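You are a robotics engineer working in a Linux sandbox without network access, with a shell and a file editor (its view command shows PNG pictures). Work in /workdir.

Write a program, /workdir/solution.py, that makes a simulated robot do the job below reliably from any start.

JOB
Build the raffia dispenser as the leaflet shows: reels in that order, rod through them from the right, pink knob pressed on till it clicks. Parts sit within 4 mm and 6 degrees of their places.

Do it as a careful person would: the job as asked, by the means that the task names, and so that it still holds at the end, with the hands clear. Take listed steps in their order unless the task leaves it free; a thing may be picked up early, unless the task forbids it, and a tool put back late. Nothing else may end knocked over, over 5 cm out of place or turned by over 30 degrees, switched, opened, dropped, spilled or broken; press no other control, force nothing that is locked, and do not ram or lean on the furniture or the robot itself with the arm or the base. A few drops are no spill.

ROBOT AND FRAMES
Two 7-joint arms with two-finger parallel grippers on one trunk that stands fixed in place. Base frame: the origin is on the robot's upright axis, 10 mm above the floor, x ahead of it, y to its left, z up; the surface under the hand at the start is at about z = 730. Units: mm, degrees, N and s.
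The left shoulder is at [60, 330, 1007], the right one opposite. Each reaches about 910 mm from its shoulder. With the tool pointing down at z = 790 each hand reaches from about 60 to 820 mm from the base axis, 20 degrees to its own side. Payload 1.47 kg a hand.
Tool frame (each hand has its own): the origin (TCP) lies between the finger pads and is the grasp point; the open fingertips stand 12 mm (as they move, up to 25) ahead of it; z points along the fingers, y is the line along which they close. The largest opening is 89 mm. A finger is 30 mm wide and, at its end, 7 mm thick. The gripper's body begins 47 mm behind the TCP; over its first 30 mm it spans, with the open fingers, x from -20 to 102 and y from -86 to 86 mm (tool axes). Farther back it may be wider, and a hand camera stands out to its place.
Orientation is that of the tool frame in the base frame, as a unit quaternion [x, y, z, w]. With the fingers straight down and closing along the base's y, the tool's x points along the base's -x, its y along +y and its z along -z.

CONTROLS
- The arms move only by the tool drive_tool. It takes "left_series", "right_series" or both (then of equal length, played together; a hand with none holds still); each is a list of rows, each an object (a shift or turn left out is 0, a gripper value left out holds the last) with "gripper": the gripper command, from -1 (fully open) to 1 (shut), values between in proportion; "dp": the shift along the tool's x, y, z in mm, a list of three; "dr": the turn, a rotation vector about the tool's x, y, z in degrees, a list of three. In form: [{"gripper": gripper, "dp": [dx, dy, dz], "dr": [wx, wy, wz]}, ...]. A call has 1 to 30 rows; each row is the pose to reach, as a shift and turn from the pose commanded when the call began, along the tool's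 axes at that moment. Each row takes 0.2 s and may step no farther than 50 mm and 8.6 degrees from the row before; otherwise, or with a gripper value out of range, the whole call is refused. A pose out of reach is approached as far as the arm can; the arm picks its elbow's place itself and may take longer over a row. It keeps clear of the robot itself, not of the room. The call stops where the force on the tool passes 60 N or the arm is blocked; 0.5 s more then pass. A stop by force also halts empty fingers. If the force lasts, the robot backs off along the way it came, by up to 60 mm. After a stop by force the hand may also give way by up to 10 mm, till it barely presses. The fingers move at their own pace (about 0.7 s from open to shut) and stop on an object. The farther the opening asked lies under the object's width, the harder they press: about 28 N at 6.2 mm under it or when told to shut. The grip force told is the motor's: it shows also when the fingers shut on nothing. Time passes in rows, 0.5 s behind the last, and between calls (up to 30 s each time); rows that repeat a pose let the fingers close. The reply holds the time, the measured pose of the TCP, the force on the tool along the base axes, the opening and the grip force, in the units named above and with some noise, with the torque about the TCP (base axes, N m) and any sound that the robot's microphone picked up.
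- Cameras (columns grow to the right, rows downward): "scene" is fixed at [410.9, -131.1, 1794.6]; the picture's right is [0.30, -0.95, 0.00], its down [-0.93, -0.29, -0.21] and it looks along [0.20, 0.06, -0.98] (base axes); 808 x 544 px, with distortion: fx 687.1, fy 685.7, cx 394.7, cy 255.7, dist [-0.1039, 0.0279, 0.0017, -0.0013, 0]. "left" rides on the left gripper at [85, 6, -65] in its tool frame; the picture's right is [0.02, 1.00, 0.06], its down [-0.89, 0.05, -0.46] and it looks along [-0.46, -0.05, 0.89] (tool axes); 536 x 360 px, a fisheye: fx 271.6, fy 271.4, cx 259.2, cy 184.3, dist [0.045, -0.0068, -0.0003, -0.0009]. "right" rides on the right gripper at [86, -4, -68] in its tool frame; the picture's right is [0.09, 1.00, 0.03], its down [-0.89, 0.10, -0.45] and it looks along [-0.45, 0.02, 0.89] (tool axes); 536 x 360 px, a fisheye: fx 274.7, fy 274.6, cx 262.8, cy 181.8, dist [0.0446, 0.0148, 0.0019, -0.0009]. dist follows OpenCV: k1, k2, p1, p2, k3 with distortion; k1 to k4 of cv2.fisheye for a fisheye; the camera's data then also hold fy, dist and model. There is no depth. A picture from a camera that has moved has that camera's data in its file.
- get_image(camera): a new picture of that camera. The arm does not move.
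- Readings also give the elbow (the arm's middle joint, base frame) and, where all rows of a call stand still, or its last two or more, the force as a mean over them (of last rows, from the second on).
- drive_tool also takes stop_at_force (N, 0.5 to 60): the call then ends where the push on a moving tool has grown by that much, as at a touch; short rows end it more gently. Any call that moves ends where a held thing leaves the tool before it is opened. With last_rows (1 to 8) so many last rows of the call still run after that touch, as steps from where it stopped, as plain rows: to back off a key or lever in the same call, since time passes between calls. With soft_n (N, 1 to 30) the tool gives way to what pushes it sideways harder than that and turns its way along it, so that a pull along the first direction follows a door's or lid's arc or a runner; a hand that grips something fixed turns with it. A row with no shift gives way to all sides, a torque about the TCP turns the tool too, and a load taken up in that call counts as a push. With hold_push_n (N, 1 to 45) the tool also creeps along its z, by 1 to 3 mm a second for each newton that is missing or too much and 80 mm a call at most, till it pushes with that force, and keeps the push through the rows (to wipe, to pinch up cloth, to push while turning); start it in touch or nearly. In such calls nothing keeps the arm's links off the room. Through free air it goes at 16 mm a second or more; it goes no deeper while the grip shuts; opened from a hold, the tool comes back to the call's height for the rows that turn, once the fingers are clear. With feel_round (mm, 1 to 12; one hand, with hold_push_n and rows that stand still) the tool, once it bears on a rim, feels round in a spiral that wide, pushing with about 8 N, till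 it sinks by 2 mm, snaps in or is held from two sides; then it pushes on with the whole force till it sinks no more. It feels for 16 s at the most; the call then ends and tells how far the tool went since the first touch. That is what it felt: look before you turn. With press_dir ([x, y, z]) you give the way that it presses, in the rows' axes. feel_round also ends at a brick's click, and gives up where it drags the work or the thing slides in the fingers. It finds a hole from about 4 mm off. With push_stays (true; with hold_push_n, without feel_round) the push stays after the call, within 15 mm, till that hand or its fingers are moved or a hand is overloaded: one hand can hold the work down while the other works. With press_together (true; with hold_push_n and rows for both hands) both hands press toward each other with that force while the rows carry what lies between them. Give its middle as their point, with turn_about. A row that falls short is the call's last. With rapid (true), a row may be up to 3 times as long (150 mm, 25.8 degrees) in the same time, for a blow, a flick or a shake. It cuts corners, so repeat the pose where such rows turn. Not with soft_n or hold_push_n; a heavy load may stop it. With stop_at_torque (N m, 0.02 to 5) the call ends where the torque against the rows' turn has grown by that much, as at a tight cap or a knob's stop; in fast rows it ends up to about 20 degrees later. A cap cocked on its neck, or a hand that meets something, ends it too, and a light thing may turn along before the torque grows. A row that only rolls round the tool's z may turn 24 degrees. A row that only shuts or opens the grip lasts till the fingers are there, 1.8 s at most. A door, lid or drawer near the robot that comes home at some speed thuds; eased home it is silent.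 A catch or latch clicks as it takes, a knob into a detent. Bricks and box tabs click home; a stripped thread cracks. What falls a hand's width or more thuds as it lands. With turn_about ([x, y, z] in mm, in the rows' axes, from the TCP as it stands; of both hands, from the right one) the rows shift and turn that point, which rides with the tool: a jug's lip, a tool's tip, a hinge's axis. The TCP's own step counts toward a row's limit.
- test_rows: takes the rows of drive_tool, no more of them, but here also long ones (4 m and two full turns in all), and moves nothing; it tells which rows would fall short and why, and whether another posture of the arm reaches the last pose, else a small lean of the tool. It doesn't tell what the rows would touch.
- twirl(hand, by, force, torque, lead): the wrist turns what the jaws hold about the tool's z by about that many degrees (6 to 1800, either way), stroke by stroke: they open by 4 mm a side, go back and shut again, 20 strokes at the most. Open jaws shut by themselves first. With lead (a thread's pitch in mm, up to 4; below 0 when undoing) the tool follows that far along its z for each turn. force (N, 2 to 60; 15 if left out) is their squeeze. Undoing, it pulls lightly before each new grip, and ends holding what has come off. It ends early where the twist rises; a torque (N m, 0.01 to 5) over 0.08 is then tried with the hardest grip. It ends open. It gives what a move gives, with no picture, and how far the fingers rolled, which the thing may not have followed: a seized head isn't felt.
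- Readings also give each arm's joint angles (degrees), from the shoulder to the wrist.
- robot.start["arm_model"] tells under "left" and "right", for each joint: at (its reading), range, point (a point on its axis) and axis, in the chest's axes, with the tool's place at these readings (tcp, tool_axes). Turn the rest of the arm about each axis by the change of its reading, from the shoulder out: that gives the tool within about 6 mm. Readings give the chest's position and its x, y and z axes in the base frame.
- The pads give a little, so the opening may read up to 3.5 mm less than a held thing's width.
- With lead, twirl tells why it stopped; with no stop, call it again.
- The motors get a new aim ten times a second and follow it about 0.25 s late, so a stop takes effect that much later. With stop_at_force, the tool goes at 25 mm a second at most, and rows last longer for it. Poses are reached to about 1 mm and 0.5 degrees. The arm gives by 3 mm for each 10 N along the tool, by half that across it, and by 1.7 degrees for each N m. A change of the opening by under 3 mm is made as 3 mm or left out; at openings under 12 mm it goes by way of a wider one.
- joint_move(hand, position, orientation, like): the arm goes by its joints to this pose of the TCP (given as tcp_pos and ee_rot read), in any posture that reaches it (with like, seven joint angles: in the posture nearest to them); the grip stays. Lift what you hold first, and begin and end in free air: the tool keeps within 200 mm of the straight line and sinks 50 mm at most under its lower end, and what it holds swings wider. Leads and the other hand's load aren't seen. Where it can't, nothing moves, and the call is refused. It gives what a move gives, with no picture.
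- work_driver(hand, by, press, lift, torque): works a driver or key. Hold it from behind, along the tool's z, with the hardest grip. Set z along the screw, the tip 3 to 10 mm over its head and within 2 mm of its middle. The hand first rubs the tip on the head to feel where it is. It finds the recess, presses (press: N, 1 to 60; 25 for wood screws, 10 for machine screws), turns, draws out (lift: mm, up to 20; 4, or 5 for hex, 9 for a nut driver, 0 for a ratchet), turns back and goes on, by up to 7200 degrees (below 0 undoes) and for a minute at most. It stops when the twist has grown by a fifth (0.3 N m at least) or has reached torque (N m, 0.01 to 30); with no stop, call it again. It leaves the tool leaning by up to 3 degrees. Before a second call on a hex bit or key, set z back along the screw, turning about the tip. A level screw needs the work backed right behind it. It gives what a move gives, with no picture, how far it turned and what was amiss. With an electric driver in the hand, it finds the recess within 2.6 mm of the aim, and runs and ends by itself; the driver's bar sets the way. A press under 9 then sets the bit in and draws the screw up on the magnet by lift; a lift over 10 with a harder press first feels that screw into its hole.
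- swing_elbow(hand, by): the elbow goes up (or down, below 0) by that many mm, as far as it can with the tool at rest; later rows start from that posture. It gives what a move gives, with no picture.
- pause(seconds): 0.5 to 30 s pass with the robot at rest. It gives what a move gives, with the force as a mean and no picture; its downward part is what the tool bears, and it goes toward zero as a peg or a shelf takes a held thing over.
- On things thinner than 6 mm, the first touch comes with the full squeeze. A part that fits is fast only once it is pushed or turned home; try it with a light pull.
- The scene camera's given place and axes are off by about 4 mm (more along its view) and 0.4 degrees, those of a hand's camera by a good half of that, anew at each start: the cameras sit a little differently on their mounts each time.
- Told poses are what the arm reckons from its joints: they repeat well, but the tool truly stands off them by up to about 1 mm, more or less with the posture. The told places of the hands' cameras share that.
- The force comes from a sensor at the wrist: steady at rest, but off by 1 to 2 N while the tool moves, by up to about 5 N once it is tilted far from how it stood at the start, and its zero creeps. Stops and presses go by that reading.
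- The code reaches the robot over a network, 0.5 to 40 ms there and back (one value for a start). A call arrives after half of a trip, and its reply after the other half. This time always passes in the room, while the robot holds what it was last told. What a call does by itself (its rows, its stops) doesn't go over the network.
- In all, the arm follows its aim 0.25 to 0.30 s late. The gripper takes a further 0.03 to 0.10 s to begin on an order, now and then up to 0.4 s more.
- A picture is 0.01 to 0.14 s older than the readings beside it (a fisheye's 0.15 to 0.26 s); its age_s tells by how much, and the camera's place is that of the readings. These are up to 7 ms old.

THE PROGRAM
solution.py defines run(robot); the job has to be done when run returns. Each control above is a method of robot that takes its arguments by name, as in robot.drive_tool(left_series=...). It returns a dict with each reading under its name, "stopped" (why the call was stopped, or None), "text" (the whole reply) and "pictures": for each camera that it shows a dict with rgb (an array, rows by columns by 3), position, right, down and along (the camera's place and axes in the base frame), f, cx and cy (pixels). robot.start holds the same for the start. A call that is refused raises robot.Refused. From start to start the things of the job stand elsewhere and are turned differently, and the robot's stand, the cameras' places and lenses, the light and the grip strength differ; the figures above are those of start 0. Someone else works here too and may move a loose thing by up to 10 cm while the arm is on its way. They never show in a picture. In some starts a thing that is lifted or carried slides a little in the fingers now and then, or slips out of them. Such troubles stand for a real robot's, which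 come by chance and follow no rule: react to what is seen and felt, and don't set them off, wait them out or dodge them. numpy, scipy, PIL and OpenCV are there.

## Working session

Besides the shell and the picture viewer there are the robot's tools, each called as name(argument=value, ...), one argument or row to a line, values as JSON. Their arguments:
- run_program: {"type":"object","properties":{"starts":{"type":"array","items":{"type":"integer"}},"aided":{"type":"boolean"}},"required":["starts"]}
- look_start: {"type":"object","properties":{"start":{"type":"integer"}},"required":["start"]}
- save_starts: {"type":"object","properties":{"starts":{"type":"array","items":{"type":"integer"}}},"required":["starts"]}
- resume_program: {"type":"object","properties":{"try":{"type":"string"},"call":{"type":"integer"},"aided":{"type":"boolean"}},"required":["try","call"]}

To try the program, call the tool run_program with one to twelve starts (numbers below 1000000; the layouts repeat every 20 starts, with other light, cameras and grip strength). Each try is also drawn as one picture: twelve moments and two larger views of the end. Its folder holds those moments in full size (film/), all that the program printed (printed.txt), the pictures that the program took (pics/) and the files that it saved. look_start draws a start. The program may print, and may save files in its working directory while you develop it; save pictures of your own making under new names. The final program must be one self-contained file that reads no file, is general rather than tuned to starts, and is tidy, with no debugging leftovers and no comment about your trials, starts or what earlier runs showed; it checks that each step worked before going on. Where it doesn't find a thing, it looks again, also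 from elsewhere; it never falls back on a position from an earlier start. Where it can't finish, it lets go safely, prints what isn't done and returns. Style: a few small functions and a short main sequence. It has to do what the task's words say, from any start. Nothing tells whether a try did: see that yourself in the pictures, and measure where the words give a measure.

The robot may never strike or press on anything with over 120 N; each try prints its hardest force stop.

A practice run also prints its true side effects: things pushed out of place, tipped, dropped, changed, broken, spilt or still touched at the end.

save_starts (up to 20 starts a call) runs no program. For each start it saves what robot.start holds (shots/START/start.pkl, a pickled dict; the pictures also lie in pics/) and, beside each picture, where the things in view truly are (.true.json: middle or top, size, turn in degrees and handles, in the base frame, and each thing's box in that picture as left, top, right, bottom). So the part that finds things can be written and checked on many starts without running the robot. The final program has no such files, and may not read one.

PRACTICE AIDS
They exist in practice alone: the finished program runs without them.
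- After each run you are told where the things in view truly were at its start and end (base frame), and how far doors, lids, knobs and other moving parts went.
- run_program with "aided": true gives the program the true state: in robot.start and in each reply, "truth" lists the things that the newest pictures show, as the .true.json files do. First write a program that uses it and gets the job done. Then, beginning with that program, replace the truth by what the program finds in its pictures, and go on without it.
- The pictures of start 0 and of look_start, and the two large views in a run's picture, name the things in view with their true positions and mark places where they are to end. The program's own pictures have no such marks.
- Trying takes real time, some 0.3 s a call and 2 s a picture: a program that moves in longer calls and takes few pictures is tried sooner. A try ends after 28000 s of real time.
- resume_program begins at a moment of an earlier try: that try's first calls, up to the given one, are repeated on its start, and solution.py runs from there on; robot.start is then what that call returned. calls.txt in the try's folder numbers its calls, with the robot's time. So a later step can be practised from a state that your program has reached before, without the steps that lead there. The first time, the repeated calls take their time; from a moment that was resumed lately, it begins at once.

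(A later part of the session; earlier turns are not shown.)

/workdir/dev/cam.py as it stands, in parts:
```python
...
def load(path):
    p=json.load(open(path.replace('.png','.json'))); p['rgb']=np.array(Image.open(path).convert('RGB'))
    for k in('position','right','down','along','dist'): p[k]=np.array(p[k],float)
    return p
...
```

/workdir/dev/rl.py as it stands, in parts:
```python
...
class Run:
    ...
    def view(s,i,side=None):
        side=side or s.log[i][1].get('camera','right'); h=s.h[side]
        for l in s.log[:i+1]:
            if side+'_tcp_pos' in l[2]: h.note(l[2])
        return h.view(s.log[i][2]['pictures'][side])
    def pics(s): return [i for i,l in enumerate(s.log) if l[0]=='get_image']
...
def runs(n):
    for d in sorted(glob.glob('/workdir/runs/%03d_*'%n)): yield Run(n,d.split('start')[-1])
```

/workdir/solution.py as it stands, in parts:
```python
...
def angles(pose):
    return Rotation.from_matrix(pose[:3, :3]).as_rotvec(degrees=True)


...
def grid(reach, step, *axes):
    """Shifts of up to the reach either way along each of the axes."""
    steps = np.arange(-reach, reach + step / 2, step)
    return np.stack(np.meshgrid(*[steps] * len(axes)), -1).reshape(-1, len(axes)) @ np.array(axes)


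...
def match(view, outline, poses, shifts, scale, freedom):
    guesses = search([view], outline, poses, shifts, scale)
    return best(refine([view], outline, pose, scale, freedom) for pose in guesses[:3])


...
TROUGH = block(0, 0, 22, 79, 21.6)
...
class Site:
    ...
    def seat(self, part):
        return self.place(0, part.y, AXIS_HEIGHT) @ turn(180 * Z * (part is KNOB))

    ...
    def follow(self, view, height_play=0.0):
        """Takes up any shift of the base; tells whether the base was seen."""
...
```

run_program(
  starts=[300,301,302,303,304,305,306,307,308,309],
)

```text
start 300: the program ran to its end; ended at 494 s after 345 calls; force stops 0; side effects: none; picture: runs/031_start300/film.png
truly, at the start (base frame, mm): dispenser upright middle [727.0, 13.0, 778.0], turned 176.0 degrees; dispenser upright middle [732.0, 84.0, 778.0], turned 176.0 degrees; red raffia reel middle [570.0, 72.0, 767.0], turned -175.0 degrees; yellow raffia reel middle [562.0, -42.0, 767.0], turned -175.0 degrees; green raffia reel middle [578.0, 185.0, 767.0], turned -174.0 degrees; blue raffia reel middle [566.0, 15.0, 767.0], turned -175.0 degrees; purple raffia reel middle [574.0, 129.0, 767.0], turned -174.0 degrees; dispenser rod middle [535.0, -413.0, 758.0], turned -87.0 degrees; end knob middle [558.0, -96.0, 753.0], turned -94.0 degrees; yellow t-shirt middle [814.0, 374.0, 765.0], its own corners (two of the hem, then the upper outer ends) [[753.0, 354.0, 732.0], [807.0, 397.0, 732.0], [919.0, 356.0, 732.0], [836.0, 333.0, 731.0]], the middle of its top edge [828.0, 351.0, 807.0], 17% lying open; raffia dispenser project board middle [633.0, -170.0, 743.0], turned -94.0 degrees; dispenser base middle [671.0, -173.0, 756.0], turned -94.0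 degrees
truly, at the end (base frame, mm): dispenser upright middle [677.0, -91.0, 778.0], turned 176.0 degrees; dispenser upright middle [666.0, -253.0, 778.0], turned 176.0 degrees; red raffia reel middle [676.0, -113.0, 782.0], turned -4.0 degrees; yellow raffia reel middle [674.0, -142.0, 782.0], turned 176.0 degrees; green raffia reel middle [672.0, -171.0, 782.0], turned -17.0 degrees; blue raffia reel middle [670.0, -200.0, 782.0], turned -4.0 degrees; purple raffia reel middle [668.0, -229.0, 782.0], turned 176.0 degrees; dispenser rod middle [671.0, -176.0, 782.0], turned 176.0 degrees; end knob middle [678.0, -73.0, 782.0], turned 176.0 degrees; dispenser base middle [672.0, -172.0, 756.0], turned -94.0 degrees; raffia dispenser project board middle [633.0, -170.0, 743.0], turned -94.0 degrees; raffia dispenser leaflet middle [929.0, -189.0, 863.0], turned -92.0 degrees; yellow t-shirt middle [814.0, 374.0, 765.0], its own corners (two of the hem, then the upper outer ends) [[753.0, 354.0, 732.0], [807.0, 397.0, 732.0], [919.0, 356.0, 732.0], [836.0, 333.0, 731.0]], the middle of its top edge [828.0, 351.0, 807.0], 17% lying open
Trouble with the pale upright: it slipped out of the fingers.

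start 301: the program ran to its end; ended at 422 s after 315 calls; force stops 0; side effects: none; picture: runs/031_start301/film.png
truly, at the start (base frame, mm): dispenser upright middle [697.0, -1.0, 788.0], turned -180.0 degrees; dispenser upright middle [696.0, 74.0, 788.0], turned -180.0 degrees; red raffia reel middle [528.0, 49.0, 776.0], turned -178.0 degrees; yellow raffia reel middle [529.0, -63.0, 777.0], turned -93.0 degrees; green raffia reel middle [528.0, 167.0, 777.0], turned 97.0 degrees; blue raffia reel middle [528.0, -11.0, 776.0], turned -177.0 degrees; purple raffia reel middle [528.0, 108.0, 776.0], turned -179.0 degrees; dispenser rod middle [529.0, -459.0, 767.0], turned -66.0 degrees; end knob middle [529.0, -127.0, 762.0], turned -93.0 degrees; raffia dispenser project board middle [613.0, -199.0, 751.0], turned -90.0 degrees; dispenser base middle [652.0, -198.0, 765.0], turned -90.0 degrees
truly, at the end (base frame, mm): dispenser upright middle [653.0, -114.0, 788.0], turned 180.0 degrees; dispenser upright middle [653.0, -283.0, 788.0], turned -180.0 degrees; red raffia reel middle [653.0, -138.0, 792.0], turned 0.0 degrees; yellow raffia reel middle [653.0, -169.0, 792.0], turned 0.0 degrees; green raffia reel middle [653.0, -198.0, 792.0], turned -180.0 degrees; blue raffia reel middle [653.0, -229.0, 792.0], turned -180.0 degrees; purple raffia reel middle [653.0, -259.0, 792.0], turned -173.0 degrees; dispenser rod middle [653.0, -202.0, 792.0], turned 180.0 degrees; end knob middle [654.0, -94.0, 792.0], turned 180.0 degrees; dispenser base middle [653.0, -198.0, 765.0], turned -90.0 degrees; raffia dispenser project board middle [613.0, -198.0, 751.0], turned -90.0 degrees; yellow t-shirt middle [753.0, 358.0, 773.0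], its own corners (two of the hem, then the upper outer ends) [[693.0, 333.0, 739.0], [744.0, 380.0, 739.0], [859.0, 347.0, 739.0], [778.0, 319.0, 739.0]], the middle of its top edge [769.0, 336.0, 815.0], 17% lying open; raffia dispenser leaflet middle [929.0, -260.0, 871.0], turned -95.0 degrees

start 302: the program ran to its end; ended at 407 s after 303 calls; force stops 0; side effects: none; picture: runs/031_start302/film.png
truly, at the start (base frame, mm): dispenser upright middle [526.0, 21.0, 787.0], turned -173.0 degrees; dispenser upright middle [518.0, 93.0, 787.0], turned -173.0 degrees; red raffia reel middle [357.0, 50.0, 776.0], turned -54.0 degrees; yellow raffia reel middle [371.0, -65.0, 776.0], turned -55.0 degrees; green raffia reel middle [344.0, 165.0, 776.0], turned -53.0 degrees; blue raffia reel middle [364.0, -7.0, 776.0], turned -54.0 degrees; purple raffia reel middle [351.0, 108.0, 776.0], turned -54.0 degrees; dispenser rod middle [414.0, -442.0, 766.0], turned -38.0 degrees; end knob middle [377.0, -120.0, 761.0], turned -85.0 degrees; dispenser base middle [505.0, -176.0, 765.0], turned -83.0 degrees; yellow t-shirt middle [543.0, 389.0, 773.0], its own corners (two of the hem, then the upper outer ends) [[486.0, 357.0, 739.0], [531.0, 410.0, 739.0], [649.0, 390.0, 739.0], [572.0, 353.0, 739.0]], the middle of its top edge [561.0, 369.0, 815.0], 17% lying open; raffia dispenser project board middle [467.0, -180.0, 751.0], turned -83.0 degrees; raffia dispenser leaflet middle [749.0, -176.0, 871.0], turned -80.0 degrees
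truly, at the end (base frame, mm): dispenser upright middle [515.0, -256.0, 787.0], turned -174.0 degrees; dispenser upright middle [496.0, -92.0, 787.0], turned -173.0 degrees; red raffia reel middle [499.0, -115.0, 791.0], turned -166.0 degrees; yellow raffia reel middle [502.0, -145.0, 791.0], turned -166.0 degrees; green raffia reel middle [506.0, -174.0, 791.0], turned -166.0 degrees; blue raffia reel middle [509.0, -204.0, 791.0], turned -165.0 degrees; purple raffia reel middle [512.0, -233.0, 791.0], turned -165.0 degrees; dispenser rod middle [506.0, -178.0, 791.0], turned 7.0 degrees; end knob middle [494.0, -73.0, 791.0], turned 7.0 degrees; dispenser base middle [506.0, -174.0, 765.0], turned -84.0 degrees; raffia dispenser project board middle [467.0, -180.0, 751.0], turned -83.0 degrees; raffia dispenser leaflet middle [749.0, -176.0, 871.0], turned -80.0 degrees; yellow t-shirt middle [543.0, 389.0, 773.0], its own corners (two of the hem, then the upper outer ends) [[486.0, 357.0, 739.0], [531.0, 410.0, 739.0], [649.0, 390.0, 739.0], [572.0, 353.0, 739.0]], the middle of its top edge [561.0, 369.0, 815.0], 17% lying open

start 303: the program ran to its end; ended at 414 s after 305 calls; force stops 0; side effects: none; picture: runs/031_start303/film.png
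truly, at the start (base frame, mm): dispenser upright middle [526.0, 31.0, 785.0], turned -174.0 degrees; dispenser upright middle [518.0, 104.0, 785.0], turned -174.0 degrees; red raffia reel middle [356.0, 62.0, 774.0], turned -132.0 degrees; yellow raffia reel middle [369.0, -54.0, 774.0], turned 110.0 degrees; green raffia reel middle [344.0, 178.0, 774.0], turned -132.0 degrees; blue raffia reel middle [362.0, 4.0, 774.0], turned -132.0 degrees; purple raffia reel middle [350.0, 120.0, 774.0], turned -132.0 degrees; dispenser rod middle [410.0, -434.0, 764.0], turned -33.0 degrees; end knob middle [375.0, -110.0, 759.0], turned -85.0 degrees; dispenser base middle [503.0, -167.0, 763.0], turned -84.0 degrees; raffia dispenser project board middle [464.0, -171.0, 749.0], turned -84.0 degrees; yellow t-shirt middle [545.0, 397.0, 771.0], its own corners (two of the hem, then the upper outer ends) [[488.0, 366.0, 737.0], [533.0, 419.0, 737.0], [651.0, 398.0, 737.0], [573.0, 361.0, 737.0]], the middle of its top edge [563.0, 377.0, 813.0], 17% lying open; raffia dispenser leaflet middle [755.0, -50.0, 869.0], turned -92.0 degrees
truly, at the end (base frame, mm): dispenser upright middle [494.0, -83.0, 785.0], turned -174.0 degrees; dispenser upright middle [512.0, -248.0, 785.0], turned -174.0 degrees; red raffia reel middle [497.0, -106.0, 789.0], turned -167.0 degrees; yellow raffia reel middle [500.0, -136.0, 789.0], turned -167.0 degrees; green raffia reel middle [503.0, -165.0, 789.0], turned -167.0 degrees; blue raffia reel middle [506.0, -195.0, 789.0], turned -167.0 degrees; purple raffia reel middle [509.0, -225.0, 789.0], turned -165.0 degrees; dispenser rod middle [504.0, -169.0, 789.0], turned -174.0 degrees; end knob middle [492.0, -64.0, 789.0], turned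 -174.0 degrees; dispenser base middle [503.0, -165.0, 763.0], turned -84.0 degrees; raffia dispenser project board middle [464.0, -171.0, 749.0], turned -84.0 degrees; raffia dispenser leaflet middle [755.0, -50.0, 869.0], turned -92.0 degrees; yellow t-shirt middle [545.0, 397.0, 771.0], its own corners (two of the hem, then the upper outer ends) [[488.0, 366.0, 737.0], [533.0, 419.0, 737.0], [651.0, 398.0, 737.0], [573.0, 361.0, 737.0]], the middle of its top edge [563.0, 377.0, 813.0], 17% lying open

start 304: the program ran to its end; ended at 383 s after 273 calls; force stops 0; side effects: none; picture: runs/031_start304/film.png
truly, at the start (base frame, mm): dispenser upright middle [525.0, 116.0, 790.0], turned -176.0 degrees; dispenser upright middle [520.0, 186.0, 790.0], turned -176.0 degrees; red raffia reel middle [363.0, 152.0, 779.0], turned -126.0 degrees; yellow raffia reel middle [371.0, 40.0, 779.0], turned -127.0 degrees; green raffia reel middle [356.0, 264.0, 779.0], turned -125.0 degrees; blue raffia reel middle [367.0, 96.0, 779.0], turned -126.0 degrees; purple raffia reel middle [360.0, 208.0, 779.0], turned -125.0 degrees; dispenser rod middle [395.0, -325.0, 770.0], turned -80.0 degrees; end knob middle [375.0, -13.0, 765.0], turned -86.0 degrees; yellow t-shirt middle [562.0, 489.0, 778.0], its own corners (two of the hem, then the upper outer ends) [[504.0, 461.0, 744.0], [551.0, 511.0, 744.0], [668.0, 486.0, 744.0], [589.0, 452.0, 744.0]], the middle of its top edge [579.0, 469.0, 820.0], 17% lying open; dispenser base middle [495.0, -73.0, 769.0], turned -86.0 degrees; raffia dispenser project board middle [458.0, -75.0, 755.0], turned -86.0 degrees
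truly, at the end (base frame, mm): dispenser upright middle [502.0, -151.0, 790.0], turned -176.0 degrees; dispenser upright middle [490.0, 9.0, 790.0], turned -176.0 degrees; red raffia reel middle [492.0, -14.0, 794.0], turned 1.0 degrees; yellow raffia reel middle [494.0, -42.0, 794.0], turned -171.0 degrees; green raffia reel middle [496.0, -71.0, 794.0], turned -174.0 degrees; blue raffia reel middle [498.0, -100.0, 794.0], turned -167.0 degrees; purple raffia reel middle [500.0, -128.0, 794.0], turned -167.0 degrees; dispenser rod middle [496.0, -75.0, 794.0], turned 4.0 degrees; end knob middle [489.0, 26.0, 794.0], turned 5.0 degrees; dispenser base middle [496.0, -72.0, 769.0], turned -86.0 degrees; raffia dispenser project board middle [458.0, -75.0, 755.0], turned -86.0 degrees; yellow t-shirt middle [562.0, 489.0, 778.0], its own corners (two of the hem, then the upper outer ends) [[504.0, 461.0, 744.0], [551.0, 511.0, 744.0], [668.0, 486.0, 744.0], [589.0, 452.0, 744.0]], the middle of its top edge [579.0, 469.0, 820.0], 17% lying open; raffia dispenser leaflet middle [787.0, -136.0, 876.0], turned -74.0 degrees

start 305: the program ran to its end; ended at 461 s after 337 calls; force stops 0; side effects: none; picture: runs/031_start305/film.png
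truly, at the start (base frame, mm): dispenser upright middle [646.0, 21.0, 790.0], turned -176.0 degrees; dispenser upright middle [641.0, 94.0, 790.0], turned -176.0 degrees; red raffia reel middle [476.0, 59.0, 778.0], turned -166.0 degrees; yellow raffia reel middle [484.0, -59.0, 778.0], turned -167.0 degrees; green raffia reel middle [468.0, 176.0, 778.0], turned -166.0 degrees; blue raffia reel middle [480.0, 0.0, 778.0], turned -167.0 degrees; purple raffia reel middle [472.0, 117.0, 778.0], turned -166.0 degrees; dispenser rod middle [509.0, -444.0, 768.0], turned -80.0 degrees; end knob middle [487.0, -116.0, 764.0], turned -86.0 degrees; raffia dispenser project board middle [575.0, -181.0, 753.0], turned -86.0 degrees; dispenser base middle [614.0, -178.0, 767.0], turned -86.0 degrees; yellow t-shirt middle [680.0, 384.0, 775.0], its own corners (two of the hem, then the upper outer ends) [[622.0, 355.0, 741.0], [669.0, 405.0, 741.0], [786.0, 380.0, 741.0], [706.0, 346.0, 741.0]], the middle of its top edge [697.0, 363.0, 817.0], 17% lying open
truly, at the end (base frame, mm): dispenser upright middle [610.0, -92.0, 790.0], turned -176.0 degrees; dispenser upright middle [621.0, -261.0, 790.0], turned -176.0 degrees; red raffia reel middle [612.0, -116.0, 794.0], turned 4.0 degrees; yellow raffia reel middle [614.0, -147.0, 794.0], turned -176.0 degrees; green raffia reel middle [616.0, -177.0, 794.0], turned -176.0 degrees; blue raffia reel middle [618.0, -207.0, 794.0], turned -172.0 degrees; purple raffia reel middle [620.0, -236.0, 794.0], turned -176.0 degrees; dispenser rod middle [616.0, -180.0, 794.0], turned -176.0 degrees; end knob middle [609.0, -74.0, 794.0], turned 4.0 degrees; dispenser base middle [616.0, -177.0, 767.0], turned -86.0 degrees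; raffia dispenser project board middle [575.0, -181.0, 753.0], turned -86.0 degrees; raffia dispenser leaflet middle [901.0, -98.0, 873.0], turned -73.0 degrees; yellow t-shirt middle [680.0, 384.0, 775.0], its own corners (two of the hem, then the upper outer ends) [[622.0, 355.0, 741.0], [669.0, 405.0, 741.0], [786.0, 380.0, 741.0], [706.0, 346.0, 741.0]], the middle of its top edge [697.0, 363.0, 817.0], 17% lying open

start 306: the program ran to its end; ended at 422 s after 308 calls; force stops 0; side effects: none; picture: runs/031_start306/film.png
truly, at the start (base frame, mm): dispenser upright middle [661.0, 14.0, 785.0], turned 179.0 degrees; dispenser upright middle [662.0, 87.0, 785.0], turned 179.0 degrees; red raffia reel middle [497.0, 65.0, 774.0], turned -160.0 degrees; yellow raffia reel middle [495.0, -52.0, 774.0], turned -164.0 degrees; green raffia reel middle [498.0, 181.0, 774.0], turned -154.0 degrees; blue raffia reel middle [496.0, 6.0, 774.0], turned -162.0 degrees; purple raffia reel middle [497.0, 123.0, 774.0], turned -157.0 degrees; dispenser rod middle [490.0, -434.0, 764.0], turned -84.0 degrees; end knob middle [494.0, -101.0, 760.0], turned -178.0 degrees; raffia dispenser project board middle [576.0, -179.0, 749.0], turned -91.0 degrees; dispenser base middle [615.0, -180.0, 763.0], turned -91.0 degrees; raffia dispenser leaflet middle [845.0, -142.0, 869.0], turned -90.0 degrees
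truly, at the end (base frame, mm): dispenser upright middle [614.0, -262.0, 785.0], turned 179.0 degrees; dispenser upright middle [616.0, -95.0, 785.0], turned 180.0 degrees; red raffia reel middle [616.0, -119.0, 790.0], turned -1.0 degrees; yellow raffia reel middle [616.0, -149.0, 790.0], turned -1.0 degrees; green raffia reel middle [616.0, -179.0, 790.0], turned 180.0 degrees; blue raffia reel middle [615.0, -208.0, 790.0], turned -1.0 degrees; purple raffia reel middle [615.0, -238.0, 790.0], turned -1.0 degrees; dispenser rod middle [615.0, -182.0, 790.0], turned -1.0 degrees; end knob middle [616.0, -76.0, 790.0], turned 0.0 degrees; dispenser base middle [616.0, -179.0, 763.0], turned -91.0 degrees; raffia dispenser project board middle [576.0, -179.0, 749.0], turned -91.0 degrees; raffia dispenser leaflet middle [845.0, -142.0, 869.0], turned -90.0 degrees; yellow t-shirt middle [724.0, 375.0, 771.0], its own corners (two of the hem, then the upper outer ends) [[664.0, 351.0, 738.0], [715.0, 398.0, 738.0], [830.0, 363.0, 738.0], [748.0, 335.0, 737.0]], the middle of its top edge [740.0, 353.0, 813.0], 17% lying open

start 307: the program ran to its end; ended at 567 s after 383 calls; force stops 0; side effects: none; picture: runs/031_start307/film.png
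truly, at the start (base frame, mm): dispenser upright middle [566.0, -27.0, 783.0], turned -180.0 degrees; dispenser upright middle [565.0, 45.0, 783.0], turned -180.0 degrees; red raffia reel middle [401.0, 20.0, 772.0], turned -35.0 degrees; yellow raffia reel middle [401.0, -96.0, 772.0], turned -36.0 degrees; green raffia reel middle [400.0, 136.0, 772.0], turned -33.0 degrees; blue raffia reel middle [401.0, -38.0, 772.0], turned -36.0 degrees; purple raffia reel middle [401.0, 78.0, 772.0], turned -34.0 degrees; dispenser rod middle [403.0, -476.0, 763.0], turned -45.0 degrees; end knob middle [402.0, -152.0, 758.0], turned -81.0 degrees; dispenser base middle [523.0, -221.0, 761.0], turned -90.0 degrees; raffia dispenser project board middle [484.0, -221.0, 747.0], turned -90.0 degrees; yellow t-shirt middle [623.0, 336.0, 770.0], its own corners (two of the hem, then the upper outer ends) [[563.0, 311.0, 736.0], [613.0, 358.0, 736.0], [729.0, 325.0, 736.0], [648.0, 296.0, 736.0]], the middle of its top edge [639.0, 314.0, 811.0], 17% lying open; raffia dispenser leaflet middle [805.0, -221.0, 867.0], turned -90.0 degrees
truly, at the end (base frame, mm): dispenser upright middle [524.0, -138.0, 783.0], turned 180.0 degrees; dispenser upright middle [524.0, -304.0, 783.0], turned 180.0 degrees; red raffia reel middle [524.0, -161.0, 788.0], turned 0.0 degrees; yellow raffia reel middle [524.0, -191.0, 788.0], turned 0.0 degrees; green raffia reel middle [524.0, -220.0, 788.0], turned 0.0 degrees; blue raffia reel middle [524.0, -251.0, 788.0], turned -172.0 degrees; purple raffia reel middle [524.0, -280.0, 788.0], turned -172.0 degrees; dispenser rod middle [524.0, -224.0, 788.0], turned 0.0 degrees; end knob middle [524.0, -119.0, 788.0], turned 0.0 degrees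; dispenser base middle [524.0, -221.0, 761.0], turned -90.0 degrees; raffia dispenser project board middle [484.0, -221.0, 747.0], turned -90.0 degrees; raffia dispenser leaflet middle [805.0, -221.0, 867.0], turned -90.0 degrees; yellow t-shirt middle [623.0, 336.0, 770.0], its own corners (two of the hem, then the upper outer ends) [[563.0, 311.0, 736.0], [613.0, 358.0, 736.0], [729.0, 325.0, 736.0], [648.0, 296.0, 736.0]], the middle of its top edge [639.0, 314.0, 811.0], 17% lying open
Trouble with the pale upright: it slipped out of the fingers.
Trouble with the pale upright: it slipped out of the fingers.

start 308: the program ran to its end; ended at 381 s after 279 calls; force stops 0; side effects: none; picture: runs/031_start308/film.png
truly, at the start (base frame, mm): dispenser upright middle [565.0, 1.0, 790.0], turned 179.0 degrees; dispenser upright middle [566.0, 70.0, 790.0], turned 179.0 degrees; red raffia reel middle [407.0, 49.0, 779.0], turned -2.0 degrees; yellow raffia reel middle [406.0, -62.0, 779.0], turned -3.0 degrees; green raffia reel middle [409.0, 161.0, 779.0], turned -2.0 degrees; blue raffia reel middle [407.0, -6.0, 779.0], turned -2.0 degrees; purple raffia reel middle [408.0, 114.0, 779.0], turned -9.0 degrees; dispenser rod middle [400.0, -428.0, 770.0], turned -31.0 degrees; end knob middle [405.0, -116.0, 765.0], turned -94.0 degrees; dispenser base middle [520.0, -185.0, 768.0], turned -91.0 degrees; raffia dispenser project board middle [483.0, -184.0, 755.0], turned -91.0 degrees; yellow t-shirt middle [632.0, 370.0, 778.0], its own corners (two of the hem, then the upper outer ends) [[572.0, 346.0, 744.0], [623.0, 392.0, 744.0], [738.0, 357.0, 744.0], [656.0, 330.0, 744.0]], the middle of its top edge [648.0, 348.0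, 819.0], 17% lying open; raffia dispenser leaflet middle [804.0, -130.0, 875.0], turned -84.0 degrees
truly, at the end (base frame, mm): dispenser upright middle [523.0, -105.0, 790.0], turned 179.0 degrees; dispenser upright middle [520.0, -265.0, 790.0], turned 179.0 degrees; red raffia reel middle [522.0, -127.0, 794.0], turned -178.0 degrees; yellow raffia reel middle [521.0, -156.0, 794.0], turned -178.0 degrees; green raffia reel middle [521.0, -184.0, 794.0], turned -178.0 degrees; blue raffia reel middle [520.0, -214.0, 794.0], turned 179.0 degrees; purple raffia reel middle [520.0, -242.0, 794.0], turned -180.0 degrees; dispenser rod middle [521.0, -189.0, 794.0], turned 179.0 degrees; end knob middle [523.0, -87.0, 794.0], turned 179.0 degrees; dispenser base middle [521.0, -185.0, 768.0], turned -91.0 degrees; raffia dispenser project board middle [483.0, -184.0, 755.0], turned -91.0 degrees; raffia dispenser leaflet middle [804.0, -130.0, 875.0], turned -84.0 degrees; yellow t-shirt middle [632.0, 370.0, 778.0], its own corners (two of the hem, then the upper outer ends) [[572.0, 346.0, 744.0], [623.0, 392.0, 744.0], [738.0, 357.0, 744.0], [656.0, 330.0, 744.0]], the middle of its top edge [648.0, 348.0, 819.0], 17% lying open

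start 309: the program ran to its end; ended at 542 s after 394 calls; force stops 0; side effects: none; picture: runs/031_start309/film.png
truly, at the start (base frame, mm): dispenser upright middle [641.0, 18.0, 783.0], turned -176.0 degrees; dispenser upright middle [636.0, 92.0, 783.0], turned -176.0 degrees; red raffia reel middle [470.0, 55.0, 772.0], turned -172.0 degrees; yellow raffia reel middle [478.0, -63.0, 772.0], turned 111.0 degrees; green raffia reel middle [461.0, 174.0, 772.0], turned -174.0 degrees; blue raffia reel middle [474.0, -4.0, 772.0], turned -169.0 degrees; purple raffia reel middle [465.0, 114.0, 772.0], turned -173.0 degrees; dispenser rod middle [505.0, -451.0, 762.0], turned -30.0 degrees; end knob middle [482.0, -120.0, 757.0], turned -86.0 degrees; raffia dispenser project board middle [571.0, -186.0, 746.0], turned -86.0 degrees; dispenser base middle [610.0, -183.0, 760.0], turned -86.0 degrees; yellow t-shirt middle [673.0, 379.0, 768.0], its own corners (two of the hem, then the upper outer ends) [[615.0, 350.0, 734.0], [662.0, 401.0, 734.0], [779.0, 376.0, 734.0], [700.0, 342.0, 734.0]], the middle of its top edge [690.0, 358.0, 810.0], 17% lying open
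truly, at the end (base frame, mm): dispenser upright middle [604.0, -97.0, 783.0], turned -176.0 degrees; dispenser upright middle [616.0, -266.0, 783.0], turned -176.0 degrees; red raffia reel middle [606.0, -122.0, 787.0], turned -174.0 degrees; yellow raffia reel middle [608.0, -152.0, 788.0], turned 4.0 degrees; green raffia reel middle [610.0, -181.0, 787.0], turned -174.0 degrees; blue raffia reel middle [612.0, -211.0, 787.0], turned -174.0 degrees; purple raffia reel middle [614.0, -242.0, 787.0], turned -166.0 degrees; dispenser rod middle [610.0, -185.0, 787.0], turned -176.0 degrees; end knob middle [603.0, -78.0, 787.0], turned 4.0 degrees; dispenser base middle [610.0, -181.0, 760.0], turned -86.0 degrees; raffia dispenser project board middle [571.0, -186.0, 746.0], turned -86.0 degrees; raffia dispenser leaflet middle [887.0, -113.0, 866.0], turned -97.0 degrees; yellow t-shirt middle [673.0, 379.0, 768.0], its own corners (two of the hem, then the upper outer ends) [[615.0, 350.0, 734.0], [662.0, 401.0, 734.0], [779.0, 376.0, 734.0], [700.0, 342.0, 734.0]], the middle of its top edge [690.0, 358.0, 810.0], 17% lying open
Trouble with the pink knob: it slipped out of the fingers.
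```

```bash
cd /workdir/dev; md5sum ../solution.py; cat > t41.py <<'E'
from rl import *
for r in runs(30):
    d=pickle.load(open(r.dir+'/8.pkl','rb')); site=d[6]; r.h['right'].mount=d[0]; i=r.pics()[-1]; A=[]
    with contextlib.redirect_stdout(io.StringIO()): site.follow(r.view(i))
    for p in site.fitted[:7]:
        v=r.view(i); v.obstacles+=[(site.seat(o),np.array(o.box)*site.scale) for o in site.fitted[:7] if o is not p]+[(site.pose,TROUGH*site.scale)]
        f=match(v,p.outline,[site.seat(p)],grid(2,.5,Y),site.scale,(2,2,1,.3,0,6)); A.append(angles(inv(site.seat(p))@f.pose)[2])
    print(r.dir[-3:],np.round(A,1),[t['tilt'] for t in r.log[i][2]['truth'] if 'reel' in t['name'] or 'upright' in t['name'] or 'knob' in t['name']])
E
python t41.py; python - <<'E'
import cv2,glob,numpy as np
ims=[]
for k in range(300,310):
    f=sorted(glob.glob('/workdir/runs/031_start%d/pics/*right.png'%k))[-1]; im=cv2.imread(f)[20:220,40:340].copy(); cv2.putText(im,str(k),(3,14),0,.5,(0,255,255)); ims.append(im)
cv2.imwrite('/workdir/dev/a.png',np.vstack([np.hstack(ims[:5]),np.hstack(ims[5:])]))
E
```

```text
e22dc32344b566c346ec747dd1cd6265  ../solution.py
200 [-0.5 -0.  -0.2 -0.2 -0.2 -0.2 -1. ] [0, 0, 90, 90, 90, 90, 90, 90]
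210 [-0.3  0.6 -0.2 -0.5 -0.3 -0.4  0.5] [0, 0, 90, 90, 90, 90, 90, 90]
211 [-0.8  0.2 -0.  -0.1 -0.2  0.   0.4] [0, 0, 90, 90, 90, 90, 90, 90]
212 [-1.4  0.2 -0.2 -0.2 -0.2  0.   0.9] [0, 0, 90, 90, 90, 90, 90, 90]
213 [-0.2 -0.2 -0.1  0.3 -0.1 -0.3 -0.2] [0, 0, 90, 90, 90, 90, 90, 90]
214 [-0.3  0.2 -0.1 -0.2 -0.3 -0.3 -1.9] [0, 0, 90, 90, 90, 90, 90, 90]
215 [-0.9 -0.1 -0.2 -0.2 -0.2  0.4  0.6] [0, 0, 90, 90, 90, 90, 90, 90]
216 [-0.3  0.  -0.2 -0.4 -0.3 -0.4  0.8] [0, 0, 90, 90, 90, 90, 90, 90]
217 [-0.1  0.5 -0.2 -0.1 -0.8 -0.5  2.3] [0, 0, 90, 90, 90, 90, 90, 90]
218 [-0.1  0.4 -0.2 -0.3 -0.2 -0.3 -0.6] [0, 0, 90, 90, 90, 90, 90, 90]
219 [ 0.8  0.1 -0.  -0.1 -0.3 -0.2 -2.7] [0, 0, 90, 90, 90, 90, 90, 90]
220 [ 0.2 -0.4 -0.1  0.1 -0.1 -0.2  2. ] [0, 0, 90, 90, 90, 90, 90, 90]
```

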